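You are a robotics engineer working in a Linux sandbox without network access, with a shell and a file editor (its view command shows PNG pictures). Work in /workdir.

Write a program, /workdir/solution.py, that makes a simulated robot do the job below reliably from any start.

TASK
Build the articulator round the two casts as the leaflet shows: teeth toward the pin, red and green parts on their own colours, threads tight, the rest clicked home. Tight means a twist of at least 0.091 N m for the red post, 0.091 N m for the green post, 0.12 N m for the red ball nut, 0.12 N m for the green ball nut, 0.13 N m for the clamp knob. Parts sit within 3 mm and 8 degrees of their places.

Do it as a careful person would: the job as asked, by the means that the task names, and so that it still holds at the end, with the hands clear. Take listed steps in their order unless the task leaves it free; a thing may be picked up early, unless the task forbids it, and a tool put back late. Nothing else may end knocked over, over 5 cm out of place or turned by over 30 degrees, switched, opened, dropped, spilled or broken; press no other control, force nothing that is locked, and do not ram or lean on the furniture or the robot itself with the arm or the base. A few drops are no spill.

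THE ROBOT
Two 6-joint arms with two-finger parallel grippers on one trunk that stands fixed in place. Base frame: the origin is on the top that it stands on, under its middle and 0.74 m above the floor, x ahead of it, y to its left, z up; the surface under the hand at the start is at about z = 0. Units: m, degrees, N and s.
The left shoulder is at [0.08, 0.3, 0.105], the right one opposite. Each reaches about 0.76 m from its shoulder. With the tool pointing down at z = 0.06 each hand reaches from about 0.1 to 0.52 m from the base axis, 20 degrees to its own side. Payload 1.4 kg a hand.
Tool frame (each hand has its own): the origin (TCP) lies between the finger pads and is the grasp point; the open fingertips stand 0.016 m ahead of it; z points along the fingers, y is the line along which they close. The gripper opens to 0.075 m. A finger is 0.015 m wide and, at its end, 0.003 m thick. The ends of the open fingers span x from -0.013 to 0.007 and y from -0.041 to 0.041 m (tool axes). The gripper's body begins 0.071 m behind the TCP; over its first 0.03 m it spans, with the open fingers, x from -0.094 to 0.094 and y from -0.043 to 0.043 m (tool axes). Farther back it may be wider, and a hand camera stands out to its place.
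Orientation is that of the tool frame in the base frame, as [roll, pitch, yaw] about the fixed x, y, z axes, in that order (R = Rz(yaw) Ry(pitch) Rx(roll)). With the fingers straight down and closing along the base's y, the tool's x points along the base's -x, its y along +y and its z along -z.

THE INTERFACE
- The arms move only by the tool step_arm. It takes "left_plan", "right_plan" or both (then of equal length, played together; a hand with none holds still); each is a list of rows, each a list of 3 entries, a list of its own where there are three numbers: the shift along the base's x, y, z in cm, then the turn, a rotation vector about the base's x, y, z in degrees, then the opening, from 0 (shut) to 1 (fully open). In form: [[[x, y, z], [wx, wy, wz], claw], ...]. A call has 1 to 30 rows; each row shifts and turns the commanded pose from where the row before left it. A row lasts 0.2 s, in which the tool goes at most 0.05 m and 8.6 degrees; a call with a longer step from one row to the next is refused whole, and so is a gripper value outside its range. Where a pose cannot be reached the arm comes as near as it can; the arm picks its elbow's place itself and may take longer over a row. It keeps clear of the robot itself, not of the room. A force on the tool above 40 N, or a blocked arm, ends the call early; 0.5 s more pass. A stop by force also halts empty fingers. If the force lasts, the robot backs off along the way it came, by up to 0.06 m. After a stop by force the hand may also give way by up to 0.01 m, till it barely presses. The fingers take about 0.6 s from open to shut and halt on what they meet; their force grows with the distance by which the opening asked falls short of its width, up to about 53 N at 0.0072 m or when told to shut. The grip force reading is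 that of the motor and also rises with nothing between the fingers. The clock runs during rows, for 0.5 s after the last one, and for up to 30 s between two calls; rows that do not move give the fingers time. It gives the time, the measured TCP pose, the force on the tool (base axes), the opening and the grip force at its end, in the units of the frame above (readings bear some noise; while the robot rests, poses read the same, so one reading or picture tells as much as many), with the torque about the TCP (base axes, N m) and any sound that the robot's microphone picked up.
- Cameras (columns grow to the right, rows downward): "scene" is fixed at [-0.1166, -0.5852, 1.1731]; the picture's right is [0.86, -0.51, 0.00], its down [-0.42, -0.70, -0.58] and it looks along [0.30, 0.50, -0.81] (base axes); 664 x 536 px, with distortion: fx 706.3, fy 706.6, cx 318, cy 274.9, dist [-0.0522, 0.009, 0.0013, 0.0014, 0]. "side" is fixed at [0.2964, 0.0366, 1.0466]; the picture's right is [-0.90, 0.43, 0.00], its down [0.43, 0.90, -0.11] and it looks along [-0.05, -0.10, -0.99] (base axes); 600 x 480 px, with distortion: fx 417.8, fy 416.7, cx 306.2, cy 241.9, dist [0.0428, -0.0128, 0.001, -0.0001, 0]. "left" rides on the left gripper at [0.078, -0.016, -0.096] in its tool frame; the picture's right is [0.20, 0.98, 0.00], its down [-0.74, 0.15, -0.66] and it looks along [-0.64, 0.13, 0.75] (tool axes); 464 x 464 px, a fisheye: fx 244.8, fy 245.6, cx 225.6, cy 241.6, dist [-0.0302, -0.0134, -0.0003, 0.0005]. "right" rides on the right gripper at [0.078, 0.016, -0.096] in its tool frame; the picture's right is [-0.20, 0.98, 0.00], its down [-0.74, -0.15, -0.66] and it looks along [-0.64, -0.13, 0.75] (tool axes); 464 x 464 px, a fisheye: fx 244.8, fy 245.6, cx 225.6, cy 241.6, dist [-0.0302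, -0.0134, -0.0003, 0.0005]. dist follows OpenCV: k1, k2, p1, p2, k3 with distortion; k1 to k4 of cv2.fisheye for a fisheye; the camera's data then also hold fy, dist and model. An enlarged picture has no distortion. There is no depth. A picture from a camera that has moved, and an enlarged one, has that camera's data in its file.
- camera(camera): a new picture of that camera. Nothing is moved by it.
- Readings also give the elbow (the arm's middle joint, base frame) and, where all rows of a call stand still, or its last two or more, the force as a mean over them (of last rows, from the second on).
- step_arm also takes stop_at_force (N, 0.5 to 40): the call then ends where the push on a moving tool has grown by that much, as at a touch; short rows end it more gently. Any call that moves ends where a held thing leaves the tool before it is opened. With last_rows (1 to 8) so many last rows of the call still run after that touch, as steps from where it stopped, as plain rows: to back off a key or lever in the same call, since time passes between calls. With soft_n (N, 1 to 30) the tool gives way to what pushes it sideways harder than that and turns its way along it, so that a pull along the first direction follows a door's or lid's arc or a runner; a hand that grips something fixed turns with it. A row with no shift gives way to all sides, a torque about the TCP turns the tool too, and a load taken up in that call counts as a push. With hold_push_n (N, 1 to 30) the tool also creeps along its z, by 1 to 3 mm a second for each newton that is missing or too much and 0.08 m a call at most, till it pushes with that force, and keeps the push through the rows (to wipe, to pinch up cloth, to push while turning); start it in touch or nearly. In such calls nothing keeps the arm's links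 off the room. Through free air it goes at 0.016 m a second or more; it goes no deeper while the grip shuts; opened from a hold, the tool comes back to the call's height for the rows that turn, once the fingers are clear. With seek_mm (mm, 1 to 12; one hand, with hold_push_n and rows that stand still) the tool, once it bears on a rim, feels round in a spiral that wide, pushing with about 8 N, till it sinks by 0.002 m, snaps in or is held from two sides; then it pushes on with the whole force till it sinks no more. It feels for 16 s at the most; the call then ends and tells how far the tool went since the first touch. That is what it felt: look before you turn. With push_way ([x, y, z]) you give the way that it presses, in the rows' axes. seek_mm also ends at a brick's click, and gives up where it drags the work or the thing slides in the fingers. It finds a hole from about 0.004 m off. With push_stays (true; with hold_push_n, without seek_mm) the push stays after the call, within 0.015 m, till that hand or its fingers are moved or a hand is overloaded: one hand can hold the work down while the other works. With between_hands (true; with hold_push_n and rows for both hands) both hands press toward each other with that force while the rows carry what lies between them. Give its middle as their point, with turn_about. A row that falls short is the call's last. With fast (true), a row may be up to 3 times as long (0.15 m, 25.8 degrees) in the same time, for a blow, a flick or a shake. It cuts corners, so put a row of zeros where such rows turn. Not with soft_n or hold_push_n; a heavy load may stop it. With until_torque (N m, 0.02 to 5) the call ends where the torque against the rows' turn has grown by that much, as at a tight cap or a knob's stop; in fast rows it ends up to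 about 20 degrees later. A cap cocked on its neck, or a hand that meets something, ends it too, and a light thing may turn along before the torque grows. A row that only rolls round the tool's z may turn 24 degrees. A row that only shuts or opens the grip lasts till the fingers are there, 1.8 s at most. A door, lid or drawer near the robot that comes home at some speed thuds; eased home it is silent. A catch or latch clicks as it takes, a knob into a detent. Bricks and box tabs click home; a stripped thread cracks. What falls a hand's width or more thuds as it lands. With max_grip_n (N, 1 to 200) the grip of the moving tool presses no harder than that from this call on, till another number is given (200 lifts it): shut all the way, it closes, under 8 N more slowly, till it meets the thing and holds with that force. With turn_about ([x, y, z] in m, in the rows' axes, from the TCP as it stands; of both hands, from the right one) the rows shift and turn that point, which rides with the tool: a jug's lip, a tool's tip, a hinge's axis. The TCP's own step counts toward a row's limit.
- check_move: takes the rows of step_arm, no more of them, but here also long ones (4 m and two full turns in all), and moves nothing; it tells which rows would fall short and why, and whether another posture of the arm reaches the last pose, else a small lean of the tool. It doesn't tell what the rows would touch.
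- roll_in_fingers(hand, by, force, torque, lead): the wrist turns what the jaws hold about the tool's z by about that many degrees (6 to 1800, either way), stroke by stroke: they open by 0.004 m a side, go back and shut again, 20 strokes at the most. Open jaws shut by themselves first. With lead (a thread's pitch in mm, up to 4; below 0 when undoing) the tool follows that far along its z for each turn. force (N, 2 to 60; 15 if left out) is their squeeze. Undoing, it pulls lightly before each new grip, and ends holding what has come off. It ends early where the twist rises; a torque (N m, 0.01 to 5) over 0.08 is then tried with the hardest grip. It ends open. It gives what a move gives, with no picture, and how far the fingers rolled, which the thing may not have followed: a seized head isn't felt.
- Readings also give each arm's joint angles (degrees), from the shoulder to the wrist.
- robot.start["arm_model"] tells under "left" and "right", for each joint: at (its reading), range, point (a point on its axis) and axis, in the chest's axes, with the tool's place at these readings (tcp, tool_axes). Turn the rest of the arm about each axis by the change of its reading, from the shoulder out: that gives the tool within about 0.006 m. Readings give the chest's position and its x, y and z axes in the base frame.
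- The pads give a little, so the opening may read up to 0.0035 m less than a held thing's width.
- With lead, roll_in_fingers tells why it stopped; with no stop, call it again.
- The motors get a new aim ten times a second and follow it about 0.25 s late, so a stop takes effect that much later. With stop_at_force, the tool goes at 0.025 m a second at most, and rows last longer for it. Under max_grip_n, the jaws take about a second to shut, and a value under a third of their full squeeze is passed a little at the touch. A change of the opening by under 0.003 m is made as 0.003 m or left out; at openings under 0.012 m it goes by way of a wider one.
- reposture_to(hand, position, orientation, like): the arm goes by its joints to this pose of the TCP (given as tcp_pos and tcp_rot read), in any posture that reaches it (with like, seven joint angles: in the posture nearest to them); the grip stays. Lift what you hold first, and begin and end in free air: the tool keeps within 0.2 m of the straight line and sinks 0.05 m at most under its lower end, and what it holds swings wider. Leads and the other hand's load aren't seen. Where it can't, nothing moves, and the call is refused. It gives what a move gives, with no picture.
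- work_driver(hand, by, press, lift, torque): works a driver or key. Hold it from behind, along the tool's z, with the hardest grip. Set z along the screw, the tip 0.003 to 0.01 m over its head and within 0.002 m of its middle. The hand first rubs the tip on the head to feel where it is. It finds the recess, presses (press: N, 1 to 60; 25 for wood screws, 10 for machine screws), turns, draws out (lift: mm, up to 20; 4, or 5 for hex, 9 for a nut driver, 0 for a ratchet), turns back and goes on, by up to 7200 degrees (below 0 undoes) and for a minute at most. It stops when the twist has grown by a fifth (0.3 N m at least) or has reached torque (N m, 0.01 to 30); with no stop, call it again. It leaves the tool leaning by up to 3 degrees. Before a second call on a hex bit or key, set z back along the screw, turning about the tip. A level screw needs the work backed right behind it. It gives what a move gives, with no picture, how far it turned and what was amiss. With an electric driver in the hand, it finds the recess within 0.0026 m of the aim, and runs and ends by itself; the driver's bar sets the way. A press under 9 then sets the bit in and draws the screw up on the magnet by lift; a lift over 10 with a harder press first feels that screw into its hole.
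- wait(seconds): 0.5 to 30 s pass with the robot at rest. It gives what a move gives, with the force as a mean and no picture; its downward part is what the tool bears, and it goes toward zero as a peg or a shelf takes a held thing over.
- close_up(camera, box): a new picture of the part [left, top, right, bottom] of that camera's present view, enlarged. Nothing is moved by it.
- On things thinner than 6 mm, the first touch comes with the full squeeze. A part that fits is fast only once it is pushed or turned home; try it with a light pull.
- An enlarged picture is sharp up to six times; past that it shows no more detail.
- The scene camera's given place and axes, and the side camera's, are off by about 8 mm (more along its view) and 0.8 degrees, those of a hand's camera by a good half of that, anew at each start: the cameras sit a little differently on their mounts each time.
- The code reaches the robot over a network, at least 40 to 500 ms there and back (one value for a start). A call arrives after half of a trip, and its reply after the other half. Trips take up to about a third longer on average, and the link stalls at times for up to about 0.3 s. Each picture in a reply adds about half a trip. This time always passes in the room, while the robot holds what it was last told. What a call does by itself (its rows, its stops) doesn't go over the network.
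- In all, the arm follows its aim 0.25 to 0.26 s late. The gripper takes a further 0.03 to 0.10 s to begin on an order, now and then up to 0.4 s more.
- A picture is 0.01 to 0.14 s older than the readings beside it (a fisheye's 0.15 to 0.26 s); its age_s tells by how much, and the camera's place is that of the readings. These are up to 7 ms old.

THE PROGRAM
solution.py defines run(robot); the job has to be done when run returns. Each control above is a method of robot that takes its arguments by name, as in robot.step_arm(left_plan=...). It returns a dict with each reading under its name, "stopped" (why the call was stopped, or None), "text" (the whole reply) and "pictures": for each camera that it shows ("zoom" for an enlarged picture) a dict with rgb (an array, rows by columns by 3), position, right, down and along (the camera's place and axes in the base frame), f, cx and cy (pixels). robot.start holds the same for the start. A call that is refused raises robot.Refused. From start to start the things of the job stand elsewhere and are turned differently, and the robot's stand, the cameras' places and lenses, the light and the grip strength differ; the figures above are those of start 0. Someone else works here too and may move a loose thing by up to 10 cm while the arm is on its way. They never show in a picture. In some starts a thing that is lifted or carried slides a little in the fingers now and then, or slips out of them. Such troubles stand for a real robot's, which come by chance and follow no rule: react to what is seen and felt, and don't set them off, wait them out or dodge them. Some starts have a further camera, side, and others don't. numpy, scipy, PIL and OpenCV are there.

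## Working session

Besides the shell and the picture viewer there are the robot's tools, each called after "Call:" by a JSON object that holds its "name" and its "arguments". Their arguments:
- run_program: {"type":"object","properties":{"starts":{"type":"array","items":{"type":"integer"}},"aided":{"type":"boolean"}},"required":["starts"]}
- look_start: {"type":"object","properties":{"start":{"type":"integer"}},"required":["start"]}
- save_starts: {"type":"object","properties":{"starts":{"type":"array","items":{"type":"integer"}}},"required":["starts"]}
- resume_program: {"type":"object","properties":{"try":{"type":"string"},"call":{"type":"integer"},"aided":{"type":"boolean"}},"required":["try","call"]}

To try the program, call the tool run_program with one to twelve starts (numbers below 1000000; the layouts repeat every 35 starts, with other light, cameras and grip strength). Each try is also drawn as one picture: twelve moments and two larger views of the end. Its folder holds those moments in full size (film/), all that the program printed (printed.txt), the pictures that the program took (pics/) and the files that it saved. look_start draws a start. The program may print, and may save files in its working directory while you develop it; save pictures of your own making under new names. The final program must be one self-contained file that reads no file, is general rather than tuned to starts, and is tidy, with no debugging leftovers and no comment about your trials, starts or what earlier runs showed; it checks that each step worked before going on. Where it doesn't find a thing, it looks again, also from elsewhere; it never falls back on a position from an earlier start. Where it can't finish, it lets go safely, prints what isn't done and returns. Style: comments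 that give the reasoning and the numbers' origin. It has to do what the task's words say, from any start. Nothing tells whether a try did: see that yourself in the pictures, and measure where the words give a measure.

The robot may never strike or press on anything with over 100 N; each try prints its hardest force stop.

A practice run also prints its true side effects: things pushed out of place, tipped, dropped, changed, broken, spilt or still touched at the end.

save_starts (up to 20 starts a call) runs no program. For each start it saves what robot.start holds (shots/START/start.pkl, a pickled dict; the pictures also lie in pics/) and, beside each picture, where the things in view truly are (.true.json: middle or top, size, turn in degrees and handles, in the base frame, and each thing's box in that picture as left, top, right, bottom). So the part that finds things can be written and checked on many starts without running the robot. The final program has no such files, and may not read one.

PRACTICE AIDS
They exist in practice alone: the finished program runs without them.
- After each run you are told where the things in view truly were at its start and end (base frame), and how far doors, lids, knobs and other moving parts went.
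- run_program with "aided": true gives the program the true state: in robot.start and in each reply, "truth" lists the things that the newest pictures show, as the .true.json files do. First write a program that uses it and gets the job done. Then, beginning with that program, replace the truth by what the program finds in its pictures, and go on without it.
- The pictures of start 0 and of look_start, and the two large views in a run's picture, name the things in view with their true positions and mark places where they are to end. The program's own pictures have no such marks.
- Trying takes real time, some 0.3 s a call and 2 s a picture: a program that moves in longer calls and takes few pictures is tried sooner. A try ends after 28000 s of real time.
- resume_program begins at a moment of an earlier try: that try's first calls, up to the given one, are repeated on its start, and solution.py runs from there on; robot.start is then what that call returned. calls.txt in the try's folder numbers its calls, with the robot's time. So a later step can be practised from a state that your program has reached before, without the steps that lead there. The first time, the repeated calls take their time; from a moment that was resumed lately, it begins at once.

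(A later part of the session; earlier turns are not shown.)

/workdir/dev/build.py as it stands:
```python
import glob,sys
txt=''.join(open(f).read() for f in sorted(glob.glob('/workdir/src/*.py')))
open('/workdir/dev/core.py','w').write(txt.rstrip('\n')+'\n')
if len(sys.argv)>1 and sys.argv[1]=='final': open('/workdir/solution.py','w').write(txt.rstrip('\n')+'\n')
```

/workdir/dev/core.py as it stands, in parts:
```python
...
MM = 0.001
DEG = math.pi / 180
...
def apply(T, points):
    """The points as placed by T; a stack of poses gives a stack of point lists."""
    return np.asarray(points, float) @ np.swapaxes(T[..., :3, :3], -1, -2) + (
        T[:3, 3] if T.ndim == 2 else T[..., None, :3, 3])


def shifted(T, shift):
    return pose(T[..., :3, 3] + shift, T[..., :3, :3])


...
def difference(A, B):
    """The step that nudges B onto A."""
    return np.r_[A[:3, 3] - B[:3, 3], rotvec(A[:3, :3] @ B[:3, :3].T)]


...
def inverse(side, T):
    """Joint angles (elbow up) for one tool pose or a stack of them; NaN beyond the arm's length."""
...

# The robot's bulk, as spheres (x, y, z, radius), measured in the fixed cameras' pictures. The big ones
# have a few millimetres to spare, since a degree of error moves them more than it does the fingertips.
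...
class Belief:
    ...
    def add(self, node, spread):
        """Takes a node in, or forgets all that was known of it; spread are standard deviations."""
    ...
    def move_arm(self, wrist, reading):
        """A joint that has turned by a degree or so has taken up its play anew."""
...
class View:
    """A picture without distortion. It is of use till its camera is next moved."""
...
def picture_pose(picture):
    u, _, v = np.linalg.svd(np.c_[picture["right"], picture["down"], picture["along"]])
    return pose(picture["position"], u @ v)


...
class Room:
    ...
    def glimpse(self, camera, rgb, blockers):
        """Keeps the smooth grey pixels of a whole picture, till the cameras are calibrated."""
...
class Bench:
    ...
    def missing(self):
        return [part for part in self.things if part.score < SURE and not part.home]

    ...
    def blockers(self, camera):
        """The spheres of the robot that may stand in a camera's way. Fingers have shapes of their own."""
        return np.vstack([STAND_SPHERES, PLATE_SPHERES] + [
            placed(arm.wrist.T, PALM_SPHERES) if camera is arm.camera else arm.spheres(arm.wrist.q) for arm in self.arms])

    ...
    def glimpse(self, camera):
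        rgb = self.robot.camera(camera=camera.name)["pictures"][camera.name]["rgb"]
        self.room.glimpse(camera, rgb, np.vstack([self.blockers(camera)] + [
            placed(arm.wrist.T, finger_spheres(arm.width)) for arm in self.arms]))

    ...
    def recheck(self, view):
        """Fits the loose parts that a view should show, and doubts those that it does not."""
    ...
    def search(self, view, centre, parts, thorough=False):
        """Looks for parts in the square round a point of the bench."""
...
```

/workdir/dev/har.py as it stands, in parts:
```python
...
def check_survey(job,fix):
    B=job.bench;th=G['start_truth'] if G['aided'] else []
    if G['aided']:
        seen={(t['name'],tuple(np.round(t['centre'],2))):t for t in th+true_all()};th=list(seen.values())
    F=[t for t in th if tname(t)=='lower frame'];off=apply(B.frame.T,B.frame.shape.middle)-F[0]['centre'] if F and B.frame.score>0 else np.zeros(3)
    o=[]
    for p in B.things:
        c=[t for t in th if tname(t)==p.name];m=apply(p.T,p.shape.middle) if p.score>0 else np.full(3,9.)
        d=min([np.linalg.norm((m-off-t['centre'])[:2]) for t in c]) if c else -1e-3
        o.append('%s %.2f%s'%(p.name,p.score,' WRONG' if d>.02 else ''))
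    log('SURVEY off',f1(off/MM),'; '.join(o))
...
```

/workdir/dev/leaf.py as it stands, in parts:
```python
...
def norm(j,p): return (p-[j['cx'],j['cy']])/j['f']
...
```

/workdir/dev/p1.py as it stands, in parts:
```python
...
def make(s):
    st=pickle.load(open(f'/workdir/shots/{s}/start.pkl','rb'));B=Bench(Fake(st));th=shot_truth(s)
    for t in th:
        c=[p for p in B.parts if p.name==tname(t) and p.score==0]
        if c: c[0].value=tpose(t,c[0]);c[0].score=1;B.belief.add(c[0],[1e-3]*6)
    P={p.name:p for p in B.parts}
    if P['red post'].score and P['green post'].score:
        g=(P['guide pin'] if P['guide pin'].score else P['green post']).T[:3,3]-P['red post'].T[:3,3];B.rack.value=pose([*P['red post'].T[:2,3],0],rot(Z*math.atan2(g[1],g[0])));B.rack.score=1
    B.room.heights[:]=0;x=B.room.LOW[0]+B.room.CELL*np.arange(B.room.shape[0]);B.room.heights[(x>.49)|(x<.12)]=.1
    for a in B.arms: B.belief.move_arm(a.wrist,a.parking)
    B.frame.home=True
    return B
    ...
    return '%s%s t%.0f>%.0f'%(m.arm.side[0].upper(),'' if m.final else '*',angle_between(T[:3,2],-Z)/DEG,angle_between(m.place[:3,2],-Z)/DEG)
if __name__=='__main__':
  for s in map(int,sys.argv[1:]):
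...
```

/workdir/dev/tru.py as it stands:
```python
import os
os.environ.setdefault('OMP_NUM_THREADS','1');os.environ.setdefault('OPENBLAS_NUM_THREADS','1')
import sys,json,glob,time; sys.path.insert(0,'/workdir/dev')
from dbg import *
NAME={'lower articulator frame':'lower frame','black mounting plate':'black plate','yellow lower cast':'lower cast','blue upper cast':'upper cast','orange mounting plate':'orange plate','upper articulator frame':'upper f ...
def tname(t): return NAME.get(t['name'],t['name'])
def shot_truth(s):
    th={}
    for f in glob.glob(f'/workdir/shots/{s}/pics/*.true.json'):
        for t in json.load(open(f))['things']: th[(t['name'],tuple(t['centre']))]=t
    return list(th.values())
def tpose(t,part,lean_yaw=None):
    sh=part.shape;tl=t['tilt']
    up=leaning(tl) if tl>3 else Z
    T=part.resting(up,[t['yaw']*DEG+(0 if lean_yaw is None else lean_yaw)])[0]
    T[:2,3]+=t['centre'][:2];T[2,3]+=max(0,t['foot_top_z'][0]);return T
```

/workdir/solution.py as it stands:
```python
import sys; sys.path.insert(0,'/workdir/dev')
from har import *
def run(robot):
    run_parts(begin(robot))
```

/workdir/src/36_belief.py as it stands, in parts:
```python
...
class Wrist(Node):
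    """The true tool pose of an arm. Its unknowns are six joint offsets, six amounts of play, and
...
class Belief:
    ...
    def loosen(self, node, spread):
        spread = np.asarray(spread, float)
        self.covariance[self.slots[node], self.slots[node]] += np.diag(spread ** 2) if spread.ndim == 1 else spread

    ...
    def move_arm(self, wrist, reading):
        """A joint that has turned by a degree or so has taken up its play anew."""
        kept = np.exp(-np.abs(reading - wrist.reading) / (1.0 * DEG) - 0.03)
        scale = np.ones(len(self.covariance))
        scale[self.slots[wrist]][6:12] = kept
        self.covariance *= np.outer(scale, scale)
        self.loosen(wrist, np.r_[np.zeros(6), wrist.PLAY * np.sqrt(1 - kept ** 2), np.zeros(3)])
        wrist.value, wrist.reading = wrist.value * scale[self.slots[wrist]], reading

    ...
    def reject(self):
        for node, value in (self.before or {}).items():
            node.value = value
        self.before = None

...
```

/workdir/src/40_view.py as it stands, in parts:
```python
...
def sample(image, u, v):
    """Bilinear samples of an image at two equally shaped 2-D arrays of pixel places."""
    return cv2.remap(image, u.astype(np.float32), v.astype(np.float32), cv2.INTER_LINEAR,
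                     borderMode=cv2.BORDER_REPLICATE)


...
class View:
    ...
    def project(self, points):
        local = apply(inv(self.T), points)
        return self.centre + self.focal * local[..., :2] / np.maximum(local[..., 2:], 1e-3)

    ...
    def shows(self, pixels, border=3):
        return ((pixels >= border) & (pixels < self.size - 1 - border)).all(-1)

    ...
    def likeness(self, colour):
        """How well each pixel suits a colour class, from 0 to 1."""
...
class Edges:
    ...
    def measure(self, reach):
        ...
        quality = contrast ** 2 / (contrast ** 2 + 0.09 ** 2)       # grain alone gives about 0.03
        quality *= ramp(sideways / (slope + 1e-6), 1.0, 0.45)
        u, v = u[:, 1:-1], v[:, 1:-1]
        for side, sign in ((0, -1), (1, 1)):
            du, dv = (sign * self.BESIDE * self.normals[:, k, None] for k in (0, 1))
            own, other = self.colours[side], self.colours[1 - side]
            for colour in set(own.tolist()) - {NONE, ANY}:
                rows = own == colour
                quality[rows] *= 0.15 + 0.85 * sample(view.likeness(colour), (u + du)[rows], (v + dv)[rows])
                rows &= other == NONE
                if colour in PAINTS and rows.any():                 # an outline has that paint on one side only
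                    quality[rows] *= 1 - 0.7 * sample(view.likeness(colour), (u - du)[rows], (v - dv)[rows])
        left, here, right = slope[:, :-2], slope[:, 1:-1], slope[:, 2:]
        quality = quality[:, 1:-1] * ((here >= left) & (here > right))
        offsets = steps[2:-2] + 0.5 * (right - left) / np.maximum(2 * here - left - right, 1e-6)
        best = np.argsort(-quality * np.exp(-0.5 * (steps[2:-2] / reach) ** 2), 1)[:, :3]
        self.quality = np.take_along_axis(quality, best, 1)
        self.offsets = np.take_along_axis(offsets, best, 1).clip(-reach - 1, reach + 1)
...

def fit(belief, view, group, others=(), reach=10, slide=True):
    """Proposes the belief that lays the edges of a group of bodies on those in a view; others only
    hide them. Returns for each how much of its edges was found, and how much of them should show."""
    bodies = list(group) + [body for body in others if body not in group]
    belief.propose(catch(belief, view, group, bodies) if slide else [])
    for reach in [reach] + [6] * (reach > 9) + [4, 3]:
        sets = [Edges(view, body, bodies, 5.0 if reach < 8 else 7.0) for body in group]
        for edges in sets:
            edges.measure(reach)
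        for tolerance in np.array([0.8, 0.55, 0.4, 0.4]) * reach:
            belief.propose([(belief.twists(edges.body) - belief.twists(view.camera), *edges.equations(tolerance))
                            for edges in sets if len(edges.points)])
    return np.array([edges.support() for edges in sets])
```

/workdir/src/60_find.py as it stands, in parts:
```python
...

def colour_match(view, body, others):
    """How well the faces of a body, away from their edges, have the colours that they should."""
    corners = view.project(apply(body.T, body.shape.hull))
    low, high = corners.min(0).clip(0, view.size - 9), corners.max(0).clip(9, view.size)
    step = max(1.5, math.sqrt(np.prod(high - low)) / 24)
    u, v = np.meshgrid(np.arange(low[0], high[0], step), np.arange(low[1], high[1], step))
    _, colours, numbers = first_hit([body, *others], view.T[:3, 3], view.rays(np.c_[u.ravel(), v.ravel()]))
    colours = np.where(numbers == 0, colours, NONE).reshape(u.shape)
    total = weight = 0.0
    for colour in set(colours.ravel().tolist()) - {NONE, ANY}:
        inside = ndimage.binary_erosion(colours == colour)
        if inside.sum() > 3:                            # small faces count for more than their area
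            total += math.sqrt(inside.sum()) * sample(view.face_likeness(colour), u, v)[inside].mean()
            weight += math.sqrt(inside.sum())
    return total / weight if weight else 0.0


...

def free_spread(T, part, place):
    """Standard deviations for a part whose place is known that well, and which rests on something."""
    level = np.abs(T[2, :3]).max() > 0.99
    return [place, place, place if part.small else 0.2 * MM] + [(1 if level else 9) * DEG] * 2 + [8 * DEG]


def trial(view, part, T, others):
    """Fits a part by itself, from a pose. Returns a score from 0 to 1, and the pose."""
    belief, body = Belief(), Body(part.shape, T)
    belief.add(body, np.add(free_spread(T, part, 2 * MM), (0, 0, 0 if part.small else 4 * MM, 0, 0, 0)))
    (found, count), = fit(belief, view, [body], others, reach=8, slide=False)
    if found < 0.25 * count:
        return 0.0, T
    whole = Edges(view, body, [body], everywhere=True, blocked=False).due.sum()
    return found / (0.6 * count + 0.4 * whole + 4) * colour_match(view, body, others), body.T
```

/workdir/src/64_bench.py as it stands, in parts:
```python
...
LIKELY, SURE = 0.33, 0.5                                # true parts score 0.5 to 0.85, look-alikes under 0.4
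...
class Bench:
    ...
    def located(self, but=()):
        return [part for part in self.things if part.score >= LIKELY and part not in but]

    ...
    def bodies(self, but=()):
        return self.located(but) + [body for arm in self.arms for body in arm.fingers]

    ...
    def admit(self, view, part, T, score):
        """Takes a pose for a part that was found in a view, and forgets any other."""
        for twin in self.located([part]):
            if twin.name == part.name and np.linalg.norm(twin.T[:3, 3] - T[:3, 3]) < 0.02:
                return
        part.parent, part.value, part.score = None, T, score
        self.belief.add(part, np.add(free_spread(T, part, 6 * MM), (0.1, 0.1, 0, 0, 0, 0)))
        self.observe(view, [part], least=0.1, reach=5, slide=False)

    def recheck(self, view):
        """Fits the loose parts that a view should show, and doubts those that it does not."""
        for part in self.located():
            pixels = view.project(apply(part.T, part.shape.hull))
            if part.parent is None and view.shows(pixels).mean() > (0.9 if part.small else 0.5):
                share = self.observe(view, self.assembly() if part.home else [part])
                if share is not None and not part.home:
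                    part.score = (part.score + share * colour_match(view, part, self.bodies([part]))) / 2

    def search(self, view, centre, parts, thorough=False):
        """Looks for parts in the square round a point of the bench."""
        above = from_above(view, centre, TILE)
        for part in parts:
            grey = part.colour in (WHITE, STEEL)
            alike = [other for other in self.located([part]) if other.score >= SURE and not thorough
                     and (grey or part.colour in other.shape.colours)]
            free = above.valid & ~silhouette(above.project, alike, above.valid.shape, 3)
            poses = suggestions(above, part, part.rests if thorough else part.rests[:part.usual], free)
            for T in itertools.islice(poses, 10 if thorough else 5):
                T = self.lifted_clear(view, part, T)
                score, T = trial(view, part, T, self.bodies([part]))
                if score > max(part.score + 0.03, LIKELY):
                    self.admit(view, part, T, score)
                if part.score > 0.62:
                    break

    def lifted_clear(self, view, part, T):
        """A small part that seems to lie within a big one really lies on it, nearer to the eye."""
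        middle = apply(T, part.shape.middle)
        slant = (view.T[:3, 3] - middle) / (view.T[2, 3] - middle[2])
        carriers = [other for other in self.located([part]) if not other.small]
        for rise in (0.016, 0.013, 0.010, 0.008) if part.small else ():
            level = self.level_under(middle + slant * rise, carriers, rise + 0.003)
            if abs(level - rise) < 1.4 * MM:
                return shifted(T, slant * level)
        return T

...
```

```bash
cd /workdir; cat > dev/conv.py <<'E'
# turns the survey pictures of a run into a replay file
from tru import *
def conv(run,s):
    d=f'/workdir/runs/{run}/pics/';rd=lambda n:dict(json.load(open(d+n+'.json')),png=cv2.imencode('.png',cv2.imread(d+n+'.png')[...,::-1])[1])
    st=pickle.load(open(f'/workdir/shots/{s}/start.pkl','rb'));log=[];side='left';nf=0;whole=0
    names=sorted([os.path.basename(f)[:-4] for f in glob.glob(d+'*.png')],key=lambda n:int(n.split('_')[0]))
    for i,n in enumerate(names):
        k,kind=n.split('_')
        if k=='000': continue
        p=rd(n)
        if kind!='zoom':
            if kind in('side','scene') and side=='right': break
            log.append(dict(p,tag='whole',cam=kind));continue
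        if nf<2: log.append(dict(p,tag='fingers',cam=SIDES[nf]));nf+=1;continue
        cam=[c for c in('side','scene') if np.linalg.norm(np.subtract(p['position'],st['pictures'][c]['position']))<.01]
        cam=cam[0] if cam else names[i+1].split('_')[1]
        if cam=='right': side='right'
        T=picture_pose(p);h,w=cv2.imdecode(p['png'],1).shape[:2];r=T[:3,:3]@[(w/2-p['cx'])/p['f'],(h/2-p['cy'])/p['f'],1];g=T[:3,3]-r*T[2,3]/r[2]
        log.append(dict(p,tag='tile',cam=cam,at=min(TILES,key=lambda t:np.linalg.norm(t-g))))
    pickle.dump((st,log),open(f'/workdir/tmp/survey{s}.pkl','wb'));print(len(log),list(p))
conv('018_start0',0);conv('018_start20',20)
E
cd dev; python3 conv.py; for s in 3 6 13 22 23 27 31 8; do cp ../runs/017_start$s/survey.pkl ../tmp/survey$s.pkl; done
cat > d3.py <<'E'
from tru import *
class Fake:
    def __init__(s,st): s.start=st
def load(s):
    st,log=pickle.load(open(f'/workdir/tmp/survey{s}.pkl','rb'));return st,log
def setarm(a,l): a.belief.move_arm(a.wrist,inverse(a.side,picture_pose(l)@inv(a.camera.given)))
def report(B,th):
    o=[];F=[t for t in th if tname(t)=='lower frame'][0];off=apply(B.frame.T,B.frame.shape.middle)-F['centre'] if B.frame.score else np.zeros(3)
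    for p in B.things:
        if p.score<LIKELY: o.append(p.name+' MISS');continue
        m=apply(p.T,p.shape.middle);d=[(m-off*(1,1,0)-t['centre'])*1000 for t in th if tname(t)==p.name];d=min(d,key=np.linalg.norm) if d else np.zeros(3)
        if np.linalg.norm(d[:2])>15 or abs(d[2])>4.5 or p.score<SURE: o.append('%s %.2f%s'%(p.name,p.score,' %s'%d.round().astype(int) if np.linalg.norm(d[:2])>15 or abs(d[2])>4.5 else ''))
    return 'off%s '%(off*1000).round().astype(int)+'; '.join(o)
def go(s,fixed=('side','scene'),trace=False):
    st,log=load(s);th=shot_truth(s);B=Bench(Fake(st));cams={c.name:c for c in B.fixed+[a.camera for a in B.arms]};arms={a.side:a for a in B.arms};t0=time.process_time()
    def view(l):
        c=cams[l['cam']]
        if l['cam'] in arms: setarm(arms[l['cam']],l)
        v=View(cv2.imdecode(l['png'],1),l['f'],(l['cx'],l['cy']),c,c.neutral);v.blockers=B.blockers(c);return v
    def park(a): a.belief.move_arm(a.wrist,a.parking)
    if trace:
        obs=B.observe
        def observe(v,g,*a,**k):
            c=v.T;r=obs(v,g,*a,**k);print('   ',v.camera.name,getattr(g[0],'name','f'),'%.2f'%(r or 0),'adm' if 'least' in k else '',(difference(v.T,c)/([MM]*3+[DEG]*3)).round(1),'z%.0f'%(g[0].T[2,3]/MM));return r
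        B.observe=observe
    for l in log:
        if l['tag']=='fingers': B.observe(view(l),arms[l['cam']].fingers);park(arms[l['cam']])
    def order(L): return sorted(L,key=lambda l:np.linalg.norm((l['at']-[.3,0,0])*[1.5,1,1]))
    for name in list(fixed)+['left','right']:
        L=[l for l in log if l['tag']=='tile' and l['cam']==name]
        for l in order(L):
            v=view(l);B.recheck(v);B.search(v,l['at'],B.missing())
        for l in log:
            if l['tag']=='whole' and l['cam']==name:
                if name in arms: setarm(arms[name],l)
                B.robot=type('R',(),{'camera':lambda s,camera:{'pictures':{camera:{'rgb':cv2.imdecode(l['png'],1)}}}})();B.glimpse(cams[name]);B.robot=None
        if name in arms: park(arms[name])
        if trace or name=='right': print(s,name,'%.0fs'%(time.process_time()-t0),report(B,th),flush=True)
    for c in cams.values(): c.robot=None
    for a in B.arms: a.robot=None
    pickle.dump(B,open(f'/workdir/tmp/bench{s}.pkl','wb'));return B
if __name__=='__main__':
    for s in sys.argv[2:]: go(int(s),[c for c in sys.argv[1].split(',') if c in('side','scene')],'t' in sys.argv[1].split(','))
E
python3 d3.py side,scene,t 0 | head -60 | cut -c1-400
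```

```text
118 ['position', 'right', 'down', 'along', 'f', 'cx', 'cy', 'fy', 'dist', 'model', 'age_s', 'png']
113 ['position', 'right', 'down', 'along', 'f', 'cx', 'cy', 'fy', 'dist', 'model', 'age_s', 'png']
    left f 0.89  [ 3.3 -1.4 -1.1  0.3  0.  -0.2] z104
    right f 0.93  [-0.6 -0.1 -0.9  0.6  0.1 -0.6] z123
    side upper cast 0.84 adm [ 0.   0.   9.1 -0.2  0.2 -0. ] z-12
    side orange plate 0.74 adm [-0.  -0.1  1.2  0.4 -0.1  0. ] z1
    side clamp knob 0.76 adm [ 0.  -0.  -0.2  0.   0.   0. ] z8
    side joint cap 0.90 adm [ 0.   0.  -0.3 -0.   0.  -0. ] z1
    side joint cap 0.63 adm [ 0.  -0.  -0.   0.1  0.   0. ] z1
    side joint cap 0.80 adm [-0.  0.  0. -0. -0. -0.] z6
    side orange plate 0.54  [-0.  -0.1  1.1  0.2 -0.1  0. ] z1
    side clamp knob 0.74  [ 0. -0.  0.  0. -0. -0.] z9
    side joint cap 0.86  [ 0.   0.  -0.1 -0.   0.  -0. ] z2
    side lower frame 0.60 adm [ 0.1  0.  -0.6 -0.1  0.2 -0. ] z0
    side orange plate 0.74  [-0.   0.   0.3 -0.  -0.  -0. ] z1
    side clamp knob 0.75  [ 0. -0. -0. -0.  0. -0.] z9
    side joint cap 0.81  [-0.  0.  0. -0. -0. -0.] z6
    side rack 0.75 adm [ 0.  -0.  -0.1  0.   0.   0. ] z2
    side red post 0.66 adm [ 0.1 -0.   0.   0.   0.1  0. ] z12
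    side support pin 0.57 adm [-0. -0. -0. -0. -0. -0.] z7
    side support pin 0.59 adm [-0.  0.  0. -0. -0.  0.] z6
    side lower frame 0.56  [ 0.   0.  -0.1 -0.   0.   0. ] z0
    side red post 0.65  [ 0. -0.  0.  0.  0. -0.] z11
    side support pin 0.57  [-0.  0.  0. -0. -0. -0.] z5
    side clamp knob 0.73  [ 0.  0. -0. -0. -0. -0.] z9
    side lower frame 0.64 adm [ 0.   0.1 -0.2 -0.1  0.   0. ] z7
    side cross bar 0.92 adm [-0.1  0.   0.1 -0.  -0.   0. ] z-2
    side green post 0.48 adm [ 0.  0. -0. -0.  0. -0.] z14
    side red ball nut 0.62 adm [ 0.  0. -0. -0.  0. -0.] z14
    side lower frame 0.59  [-0.   0.1 -0.1 -0.  -0.   0. ] z7
    side black plate 0.82 adm [-0.1  0.  -0.1 -0.  -0.   0. ] z4
    side cross bar 0.89  [-0.1  0.   0.1 -0.  -0.   0. ] z-2
    side red ball nut 0.67  [ 0.  0. -0. -0.  0.  0.] z15
    side upper frame 0.75 adm [ 0.1  0.1 -0.  -0.1  0.1 -0. ] z6
    side lower cast 0.62 adm [ 0.1 -0.2 -0.   0.1  0.  -0.1] z4
    side pin table 0.75 adm [ 0.  0. -0. -0.  0.  0.] z4
    side upper cast 0.81  [ 0.   0.   0.1 -0.   0.   0.1] z-12
    side rack 0.68  [-0.   0.1  0.1 -0.  -0.  -0. ] z2
    side joint cap 0.83  [ 0.  0.  0. -0.  0.  0.] z6
    side guide pin 0.52 adm [-0.  0.  0. -0. -0.  0.] z-2
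    side green ball nut 0.67 adm [ 0. -0. -0.  0.  0. -0.] z10
    side rack 0.72  [-0.   0.   0.1 -0.  -0.   0.1] z2
    side red post 0.62  [ 0. -0.  0.  0.  0. -0.] z10
    side green post 0.48  [ 0. -0. -0.  0.  0.  0.] z15
    side support pin 0.63  [-0.  0.  0. -0. -0. -0.] z4
    side cross bar 0.90  [-0. -0.  0.  0. -0.  0.] z-2
    side red post 0.63  [ 0. -0.  0.  0.  0. -0.] z10
    side red ball nut 0.65  [ 0. -0. -0.  0.  0.  0.] z17
    side pin table 0.75  [-0.  0.  0. -0. -0. -0.] z5
    side upper cast 0.84  [ 0.  0.  0. -0.  0. -0.] z-12
    side joint cap 0.84  [-0.  0. -0.  0. -0. -0.] z3
    side upper frame 0.78  [ 0.  0. -0. -0.  0.  0.] z6
    side red ball nut 0.62  [ 0. -0. -0.  0.  0.  0.] z19
    side pin table 0.74  [ 0.  0. -0. -0.  0.  0.] z7
    side guide pin 0.27  [0. 0. 0. 0. 0. 0.] z-2
    side green ball nut 0.72  [ 0. -0. -0.  0.  0. -0.] z11
    side lower cast 0.58  [ 0.1 -0.3  0.1  0.1  0.1 -0. ] z4
    side lower cast 0.60 adm [-0.  -0.1 -0.   0.  -0.   0. ] z-3
    side upper frame 0.72  [ 0.1  0.2 -0.1 -0.1  0.  -0. ] z6
    side lower cast 0.61  [-0.  0. -0. -0. -0.  0.] z-2
    side black plate 0.82  [-0.1  0.  -0.1 -0.  -0.1  0. ] z4
    side black plate 0.79  [-0.1  0.  -0.  -0.  -0.   0. ] z4Traceback (most recent call last):
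  File "/workdir/dev/d3.py", line 43, in <module>
    for s in sys.argv[2:]: go(int(s),[c for c in sys.argv[1].split(',') if c in('side','scene')],'t' in sys.argv[1].split(','))
                           ~~^^^^^^^^^^^^^^^^^^^^^^^^^^^^^^^^^^^^^^^^^^^^^^^^^^^^^^^^^^^^^^^^^^^^^^^^^^^^^^^^^^^^^^^^^^^^^^^^^^
  File "/workdir/dev/d3.py", line 38, in go
    if trace or name=='right': print(s,name,'%.0fs'%(time.process_time()-t0),report(B,th),flush=True)
                               ~~~~~^^^^^^^^^^^^^^^^^^^^^^^^^^^^^^^^^^^^^^^^^^^^^^^^^^^^^^^^^^^^^^^^^
BrokenPipeError: [Errno 32] Broken pipe
Exception ignored on flushing sys.stdout:
BrokenPipeError: [Errno 32] Broken pipe
```

```bash
cd /workdir; python3 - <<'E'
def sub(f,a,b):
    t=open(f).read(); assert a in t,(f,a); open(f,'w').write(t.replace(a,b))
sub('src/60_find.py','''def free_spread(T, part, place):
    """Standard deviations for a part whose place is known that well, and which rests on something."""
    level = np.abs(T[2, :3]).max() > 0.99
    return [place, place, place if part.small else 0.2 * MM] + [(1 if level else 9) * DEG] * 2 + [8 * DEG]
''','''def lies_flat(T):
    return np.abs(T[2, :3]).max() > 0.99


def free_spread(T, place, height):
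    """Standard deviations for a part that rests on something. One that leans may lean more or less."""
    return [place, place, height] + [(0.5 if lies_flat(T) else 9) * DEG] * 2 + [8 * DEG]


def lowest_of(part, T):
    return apply(T, part.shape.hull)[:, 2].min()


def slid_to(view, part, T, level):
    """The pose that looks the same in a view, but rests on a surface at that level."""
    sight = view.T[:3, 3] - apply(T, part.shape.middle)
    return shifted(T, sight / sight[2] * (level - lowest_of(part, T)))
''')
sub('src/60_find.py','''    belief.add(body, np.add(free_spread(T, part, 2 * MM), (0, 0, 0 if part.small else 4 * MM, 0, 0, 0)))
''','''    belief.add(body, free_spread(T, 2 * MM, 4 * MM))
''')
sub('src/60_find.py','''colour_match(view, body, others), body.T''','''colour_match(view, body, others)
    return score, slid_to(view, part, body.T, lowest_of(part, T))''')
sub('src/60_find.py','    return found / (0.6','    score = found / (0.6')
sub('src/64_bench.py','''        self.belief.add(part, np.add(free_spread(T, part, 6 * MM), (0.1, 0.1, 0, 0, 0, 0)))
''','''        self.belief.add(part, free_spread(T, 0.1, 2 * MM if part.small else 0.5 * MM))
''')
sub('src/64_bench.py','''                return shifted(T, slant * level)''','''                return slid_to(view, part, T, level)''')
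sub('src/40_view.py','''                quality[rows] *= 0.15 + 0.85 * sample(view.likeness(colour), (u + du)[rows], (v + dv)[rows])
''','''                # Seen at a glancing angle, as near an outline, paint shines grey; so look farther in too.
                near, far = (sample(view.likeness(colour), (u + k * du)[rows], (v + k * dv)[rows]) for k in (1, 3))
                quality[rows] *= 0.15 + 0.85 * np.maximum(near, 0.7 * far)
''')
E
python3 dev/build.py; cd dev; (python3 d3.py side,scene 0 20 3 6 13 > ../tmp/a.txt &  python3 d3.py scene 22 23 27 31 8 > ../tmp/b.txt; wait); cat ../tmp/a.txt ../tmp/b.txt
```

```text
0 right 33s off[-18   0   0] rack MISS; lower frame 0.33; cross bar 0.51 [   2 -628    0]; lower cast 0.38; upper cast 0.58 [ 33 -16   0]; orange plate 0.39; guide pin MISS; red post 0.39; green post 0.35; red ball nut 0.43 [ 118 -727   -1]; clamp knob 0.61 [  3 -12   6]; joint cap 0.61 [ 28 -17   5]
20 right 60s off[-6 -1 -1] orange plate 0.46; black plate 0.44; joint cap MISS
3 right 42s off[ 2  3 -1] 
6 right 25s off[-3 -2  1] lower cast 0.47; clamp knob 0.58 [-9 -3  6]
13 right 36s off[-11  -8   1] rack 0.47; guide pin 0.50 [-2 16  1]; red post 0.36; green post MISS; support pin 0.45; pin table 0.53 [ 401 -550    7]; joint cap 0.64 [-8 15  3]; joint cap 0.39 [ 107 -447    5]
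22 right 22s off[-5 -1  1] lower cast 0.47
23 right 40s off[5 5 1] lower cast 0.45
27 right 33s off[-1  2  1] lower cast 0.49; black plate 0.46; joint cap 0.56 [-3 -3  6]
31 right 58s off[-14  -3   1] lower cast 0.37; guide pin 0.46
8 right 53s off[-13   2   1] red ball nut 0.37 [ 159 -363   -9]; clamp knob 0.43 [ 147 -716   -2]
```

```bash
cd /workdir/dev; python3 d3.py side,scene,t 0 | grep -v "^ *side" | cut -c5-300 | sed 's/  */ /g' | head -75 | paste - - 
```

```text
left f 0.89 [ 3.3 -1.4 -1.1 0.3 0. -0.2] z104	right f 0.93 [-0.6 -0.1 -0.9 0.6 0.1 -0.6] z123
de 6s off[-14 1 -2] guide pin MISS; green post 0.39; clamp knob 0.75 [0 0 5]	scene upper cast 0.00 [0. 0. 0. 0. 0. 0.] z-0
scene orange plate 0.74 [-3.4 -1.8 3.6 -0.6 0.3 0. ] z0	scene joint cap 0.00 [0. 0. 0. 0. 0. 0.] z1
scene joint cap 0.80 [ 0.1 0.2 1.3 -0.1 -0. 0.1] z7	scene lower frame 0.67 [-1.3 -3.3 -1.9 0.3 -0.1 -0. ] z-3
scene orange plate 0.74 [ 0.3 0.1 0.2 -0. 0. -0. ] z0	scene black plate 0.82 [ 2.7 -1.4 1.4 0.1 0.3 -0. ] z0
scene clamp knob 0.41 [-0.4 1.1 1.2 -0.1 0. -0. ] z-1	scene joint cap 0.00 [0. 0. 0. 0. 0. 0.] z1
scene rack 0.65 [-2.8 2.6 -0. -0.2 -0.4 0.1] z-0	scene orange plate 0.74 [ 0.1 0.1 0.2 -0. 0. -0. ] z1
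scene green post 0.68 [ 1.1 0.1 0.8 -0. 0. -0. ] z10	scene support pin 0.53 [-0.6 -0. -0.1 -0. -0.1 0. ] z4
scene clamp knob 0.40 [ 0. 0.1 0.2 -0. 0. 0. ] z-1	scene joint cap 0.82 [ 0.1 -0.1 -0. -0. -0. 0. ] z7
scene guide pin 0.68 adm [ 0.1 0.1 0.2 -0. 0. 0. ] z9	scene lower frame 0.67 [-0. 0.1 0. -0. 0. -0. ] z-2
scene orange plate 0.60 [ 0. 0.1 0.1 -0. 0. -0. ] z1	scene red post 0.83 [ 0.3 -0.2 -0.1 0. 0. -0. ] z10
scene green post 0.70 [-0. -0.1 -0.1 0. -0. -0. ] z10	scene red ball nut 0.61 [-0.1 -0.3 -0.8 0. -0. 0. ] z8
scene clamp knob 0.39 [ 0. 0.2 0.2 -0. 0. -0. ] z-1	scene black plate 0.83 [-0.1 -0. -0. 0. -0. -0. ] z-0
scene lower frame 0.67 [-0. 0.1 -0. -0. 0. -0. ] z-2	scene upper frame 0.78 [-2.2 -1. -3.1 0.1 -0.2 -0.1] z0
scene cross bar 0.59 [-0.1 -0.1 -0.4 0. -0.1 0. ] z-1	scene red ball nut 0.62 [ 0.2 -0.1 -0.1 0. 0. 0. ] z9
scene pin table 0.76 [-0.1 -0. -0. -0. -0. -0. ] z-0	scene upper cast 0.00 [0. 0. 0. 0. 0. 0.] z-1
scene joint cap 0.79 [ 0.1 -0.1 0. -0. -0. 0. ] z7	scene rack 0.76 [ 0.2 -0.2 -0.1 -0. -0. 0. ] z-0
scene green ball nut 0.63 [ 0. -0. -0. -0. -0. 0.] z9	scene joint cap 0.80 [-0. 0. 0. 0. 0. -0.] z7
scene guide pin 0.69 [ 0. -0. 0.1 -0. 0. 0. ] z8	scene green post 0.69 [-0.1 0.1 -0. 0. 0. -0. ] z10
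scene support pin 0.53 [ 0. -0. -0. -0. -0. 0.] z5	scene green ball nut 0.62 [ 0. -0. -0.1 0. 0. -0. ] z9
scene cross bar 0.57 [ 0. 0. 0. 0. 0. -0.] z-0	scene red post 0.82 [-0.1 0.1 -0. 0. 0. -0. ] z10
scene green post 0.69 [-0.1 0.1 -0. 0. 0. -0. ] z10	scene support pin 0.56 [-0. 0. -0. 0. -0. -0.] z5
scene red ball nut 0.64 [ 0.1 -0. -0. 0. 0. 0. ] z9	scene pin table 0.77 [-0. 0. 0. -0. -0. -0.] z-0
scene upper cast 0.00 [0. 0. 0. 0. 0. 0.] z-1	scene joint cap 0.00 [0. 0. 0. 0. 0. 0.] z0
scene upper frame 0.78 [ 0.1 0.2 -0.1 -0. -0. -0. ] z0	scene cross bar 0.57 [ 0. 0. 0. 0. 0. -0.] z-1
scene red ball nut 0.61 [ 0.1 -0. -0. 0. 0. 0. ] z9	scene pin table 0.77 [ 0. 0. 0. -0. 0. 0.] z-0
scene green ball nut 0.55 [ 0. -0. -0. 0. -0. 0.] z9	scene lower cast 0.51 [-0.3 1. 0.8 -0.1 -0. -0.1] z1
scene black plate 0.83 [-0.2 0.1 -0.1 0. 0. -0. ] z-0	scene upper frame 0.76 [ 0.1 0. -0.1 -0. -0. 0. ] z-0
scene lower cast 0.51 [ 0. 0.2 0. -0. -0. -0. ] z1	scene black plate 0.83 [ 0.1 -0. 0. -0. -0. 0. ] z-0
scene upper frame 0.78 [ 0. 0. -0.1 -0. -0. 0. ] z-0	ene 12s off[0 5 0] lower cast 0.45; clamp knob 0.44
left cross bar 0.79 [ 0.5 9.5 -7.8 3.9 3.3 0.6] z-1	left red post 0.77 [-2.9 3.2 4.8 -0.5 0.9 -0.3] z10
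left green post 0.68 [-0.5 0. 0.6 0. 0.1 -0. ] z11	left support pin 0.53 [-0.8 0.3 1.2 0.4 0.3 0. ] z5
left red ball nut 0.55 [-2.6 -3.3 0.5 -0. 0. -0. ] z9	left rack 0.66 [-1.7 0.3 -0.9 0.4 0.2 0.3] z-0
left lower frame 0.52 [-4.9 1.6 -1.5 -0.5 -0.1 -0.3] z-1	left cross bar 0.65 [-0.1 1. -0.7 -0. -0.1 -0.1] z-1
left orange plate 0.71 [ 0.1 -1. 1.1 -0.1 0.1 0.1] z1	left red post 0.70 [-0. 0.1 0. 0. 0. 0. ] z10
left green post 0.69 [ 0. -0. 0. 0. 0. 0.] z11	left support pin 0.00 [0. 0. 0. 0. 0. 0.] z5
left red ball nut 0.47 [ 0.1 -0.1 0.1 0. 0. 0. ] z9	left green ball nut 0.61 [ 0.1 -0.1 0.1 0. 0. 0. ] z10
left clamp knob 0.52 [-0.1 0.1 -0.1 -0. -0. -0. ] z-1	Traceback (most recent call last):
  File "/workdir/dev/d3.py", line 43, in <module>
    for s in sys.argv[2:]: go(int(s),[c for c in sys.argv[1].split(',') if c in('side','scene')],'t' in sys.argv[1].split(','))
                           ~~^^^^^^^^^^^^^^^^^^^^^^^^^^^^^^^^^^^^^^^^^^^^^^^^^^^^^^^^^^^^^^^^^^^^^^^^^^^^^^^^^^^^^^^^^^^^^^^^^^
  File "/workdir/dev/d3.py", line 41, in go
    pickle.dump(B,open(f'/workdir/tmp/bench{s}.pkl','wb'));return B
    ~~~~~~~~~~~^^^^^^^^^^^^^^^^^^^^^^^^^^^^^^^^^^^^^^^^^^^
AttributeError: Can't get local object 'go.<locals>.observe'
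```

```bash
cd /workdir/dev; python3 d3.py side,scene,t 0 2>/dev/null > ../tmp/a.txt; grep "^0 left" ../tmp/a.txt;  grep "^ *right" ../tmp/a.txt | cut -c5-300 | sed 's/  */ /g' | head -16 | paste - -;  python3 d3.py side,scene,t 13 2>/dev/null > ../tmp/a.txt; grep "^13" ../tmp/a.txt;  grep "^ *right" ../tmp/a.txt | cut -c5-300 | sed 's/  */ /g' | head -16 | paste - -
```

```text
0 left 15s off[-22  -3   0] lower cast 0.44; clamp knob 0.58 [-3  2  6]
right f 0.93 [-0.6 -0.1 -0.9 0.6 0.1 -0.6] z123	right rack 0.53 [-18.4 9.3 8.8 1. -0.9 -0.3] z-0
right cross bar 0.47 [ 0.4 -5.2 -1.4 0.9 -0.1 0.4] z-1	right guide pin 0.47 [-0.2 -0.1 -0.3 0. -0.1 0. ] z9
right red post 0.73 [-2.8 0. -2.3 -0. -0.7 0.1] z10	right green post 0.69 [-1. -0.1 -0.8 0. -0.2 0. ] z11
right support pin 0.49 [-0.3 0.1 -0. -0. -0.1 -0. ] z5	right red ball nut 0.51 [-0.3 -0. -0.1 0. -0.1 -0. ] z9
right guide pin 0.79 adm [ 0. 0. 0.1 -0. 0. -0. ] z8	right rack 0.25 [0. 0. 0. 0. 0. 0.] z-0
right lower frame 0.12 [0. 0. 0. 0. 0. 0.] z-1	right upper frame 0.65 [-0.6 0.9 2.1 0.7 -0.2 1.7] z-0
right cross bar 0.33 [0. 0. 0. 0. 0. 0.] z-1	right lower cast 0.51 [-0.1 -0.1 -0.1 -0. -0. 0. ] z1
right orange plate 0.16 [0. 0. 0. 0. 0. 0.] z1	right red post 0.09 [0. 0. 0. 0. 0. 0.] z10
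13 side 19s off[-1  7 -2] lower cast MISS; black plate 0.34; guide pin 0.46; red ball nut 0.42 [ 313 -716    0]; joint cap 0.65 [-4 -2  5]
13 scene 26s off[-2  5  1] guide pin 0.41
13 left 29s off[-13 -11   1] guide pin 0.41
13 right 40s off[-11  -8   1] rack 0.47; guide pin 0.50 [-2 16  1]; red post 0.36; green post MISS; support pin 0.45; pin table 0.53 [ 401 -550    7]; joint cap 0.64 [-8 15  3]; joint cap 0.39 [ 107 -447    5]
right f 0.88 [-0.3 -0.3 -3.5 -0.4 0.2 -0.3] z121	right rack 0.64 [-10.5 -3.7 5.2 2. -0.8 -1.6] z-0
right lower frame 0.51 [-1.5 1.5 -3.7 -0.1 -0.6 -0.1] z-0	right upper frame 0.75 [-1.3 0.9 0.1 -0.1 -0.2 -0.1] z-1
right cross bar 0.49 [-0.5 0.2 -0.1 -0. -0.1 -0. ] z-1	right upper cast 0.62 [-1.4 0.4 -0.1 -0.1 -0.4 0.2] z0
right orange plate 0.74 [-0.1 0.1 -0.1 -0. -0. 0. ] z0	right guide pin 0.73 [-0.3 -0.1 0.3 -0. -0. -0. ] z10
right red post 0.73 [-0.2 -0. 0. -0. -0. -0. ] z11	right green post 0.76 [-0.2 -0. 0.1 -0. -0. -0. ] z11
right support pin 0.62 [ 0.1 0.1 -0.1 0. -0. 0. ] z7	right red ball nut 0.48 [ 0. -0. 0. -0. -0. 0.] z9
right green ball nut 0.00 [0. 0. 0. 0. 0. 0.] z8	right pin table 0.72 [-0. 0.1 0.2 -0. -0. 0. ] z1
right clamp knob 0.64 [-0. 0. -0. 0. -0. -0.] z4	right joint cap 0.79 [-0.3 0. 0. -0. -0. -0. ] z0
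```

```bash
cd /workdir; python3 - <<'E'
def sub(f,a,b):
    t=open(f).read(); assert a in t,(f,a); open(f,'w').write(t.replace(a,b))
f='src/64_bench.py'
t=open(f).read()
i=t.index('    def recheck(self');j=t.index('    def search(self')
t=t[:i]+'''    def recheck(self, view):
        """Fits the parts that a view should show, and doubts the loose ones that it does not."""
        shown = [part for part in self.located() if part.parent in (None, self.frame) and
                 view.shows(view.project(apply(part.T, part.shape.hull))).mean() > (0.9 if part.small else 0.5)]
        # All together they place the camera more surely than any one of them does.
        sure = [part for part in shown if part.score >= SURE or part.home]
        if sure and (self.observe(view, sure, least=0.5, rounds=2) or 1) < 0.5 and len(sure) > 2:
            self.doubt_camera(view.camera)
            self.observe(view, sure, least=0.5, rounds=2)
        for part in shown:
            if not part.home:
                self.belief.loosen(part, [1.5 * MM, 1.5 * MM, 0, 0, 0, 1 * DEG])
                share = self.observe(view, [part])
                if share is not None:
                    part.score += 0.4 * (share * colour_match(view, part, self.bodies([part])) - part.score)

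    def doubt_camera(self, camera):
        """For when pictures disagree with what was believed: a wrong fit may have misled the filter."""
        if camera.parent is None:
            self.belief.loosen(camera, np.repeat([4 * MM, 0.4 * DEG], 3))
        else:
            self.belief.loosen(camera.parent, 0.5 * Wrist.SPREAD)

'''+t[j:]
open(f,'w').write(t)
sub('src/40_view.py','reach=10, slide=True):','reach=10, slide=True, rounds=1):')
sub('src/40_view.py','for reach in [reach] + [6]','for reach in [reach] * rounds + [6]')
sub('src/36_belief.py','''        self.loosen(wrist, np.r_[np.zeros(6), wrist.PLAY * np.sqrt(1 - kept ** 2), np.zeros(3)])''','''        drift = 0.15 * DEG * np.sqrt(np.abs(reading - wrist.reading))   # for all that this model leaves out
        self.loosen(wrist, np.r_[drift, wrist.PLAY * np.sqrt(1 - kept ** 2), np.zeros(3)])''')
sub('dev/d3.py','''        if trace or name''','''        if name=='right':
            for l in log:
                if l['tag']=='tile':
                    v=view(l)
                    if l['cam'] in arms: B.observe(v,[p for p in B.located() if v.shows(v.project(p.T[:3,3]))] or B.located()[:1],least=.45)
                    for p in B.located():
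                        if v.shows(v.project(apply(p.T,p.shape.hull))).all():
                            f,c=fit(B.belief,v,[p],B.bodies(),5,False)[0];cm=colour_match(v,p,B.bodies([p]));B.belief.reject()
                            if c>14: open('/workdir/tmp/sc.txt','a').write('%s,%s,%s,%.2f,%.2f\\n'%(s,l['cam'],p.name,f/c,cm))
                    if l['cam'] in arms: park(arms[l['cam']])
        if trace or name''')
sub('dev/d3.py',"if name=='right':\n","if name=='right' and os.environ.get('SC'):\n")
E
python3 dev/build.py; cd dev; rm -f ../tmp/sc.txt; export SC=1; (python3 d3.py side,scene 0 20 3 6 13 > ../tmp/a.txt &  python3 d3.py scene 22 23 27 31 8 > ../tmp/b.txt; wait); cat ../tmp/a.txt ../tmp/b.txt
python3 - <<'E'
import csv,numpy as np,collections
D=collections.defaultdict(list)
for s,c,n,a,b in csv.reader(open('/workdir/tmp/sc.txt')): D[n,'hand' if c in('left','right') else c].append((float(a),float(b)))
for n in sorted({k[0] for k in D}): print('%-15s'%n,'  '.join('%s e%.2f/%.2f c%.2f/%.2f'%(c,*np.percentile(np.array(D[n,c]),[20,50],axis=0).T.ravel()) for c in('hand','scene') if D[n,c]))
import glob,json
from tru import *
d=[]
for s in range(35):
    th=shot_truth(s);F=[t for t in th if tname(t)=='lower frame']
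    if F: d+=[np.subtract(t['centre'],F[0]['centre'])[:2] for t in th]
d=np.array(d);print(np.percentile(d,[0,1,5,95,99,100],axis=0).T,np.sort(np.linalg.norm(d,axis=1))[-8:])
E
```

```text
0 right 33s off[-13   8   1] lower cast 0.46; upper cast 0.68 [ 16 -11  -1]; guide pin 0.61 [17  9 -5]; green ball nut 0.65 [ 8 29 -1]
20 right 67s off[-6 -3  1] orange plate 0.46; black plate 0.44; joint cap MISS
3 right 47s off[1 4 0] 
6 right 31s off[-3 -3  1] lower cast 0.49
13 right 37s off[-11  -3   1] 
22 right 33s off[-5 -2  1] lower cast 0.48
23 right 45s off[4 6 1] lower cast 0.47
27 right 36s off[-1  2  1] black plate 0.45
31 right 61s off[-15  -3   1] lower cast 0.38
8 right 56s off[-12   3   1] red ball nut 0.42 [ 157 -501  -10]; pin table 0.47 [  64 -180    5]
black plate     hand e0.75/0.81 c0.78/1.00  scene e0.78/0.81 c0.90/1.00
clamp knob      hand e0.55/0.65 c1.00/1.00  scene e0.59/0.72 c1.00/1.00
cross bar       hand e0.56/0.62 c0.98/1.00  scene e0.62/0.64 c0.99/1.00
green ball nut  hand e0.57/0.64 c0.97/0.99  scene e0.46/0.70 c0.85/0.98
green post      hand e0.65/0.69 c0.93/0.96  scene e0.65/0.71 c0.93/0.99
guide pin       hand e0.66/0.71 c0.80/0.88  scene e0.46/0.62 c0.57/0.77
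joint cap       hand e0.59/0.77 c0.99/1.00  scene e0.64/0.83 c1.00/1.00
lower cast      hand e0.54/0.58 c0.84/0.93  scene e0.55/0.61 c0.74/0.81
lower frame     hand e0.52/0.57 c0.98/0.98  scene e0.62/0.67 c0.77/0.97
orange plate    hand e0.67/0.72 c1.00/1.00  scene e0.67/0.80 c0.55/1.00
pin table       hand e0.64/0.74 c0.86/0.90  scene e0.61/0.77 c0.86/0.89
rack            hand e0.66/0.70 c1.00/1.00  scene e0.63/0.67 c1.00/1.00
red ball nut    hand e0.54/0.63 c0.97/0.99  scene e0.68/0.70 c0.98/0.99
red post        hand e0.68/0.75 c0.99/1.00  scene e0.70/0.78 c0.96/1.00
support pin     hand e0.49/0.58 c0.96/1.00  scene e0.45/0.67 c0.98/1.00
upper cast      hand e0.64/0.67 c0.89/0.94  scene e0.45/0.64 c0.22/0.86
upper frame     hand e0.67/0.76 c1.00/1.00  scene e0.74/0.78 c0.42/0.44
[[-0.29 -0.23 -0.18  0.21  0.26  0.32]
 [-0.36 -0.34 -0.3   0.2   0.27  0.34]] [0.39 0.39 0.4  0.41 0.41 0.42 0.43 0.44]
```

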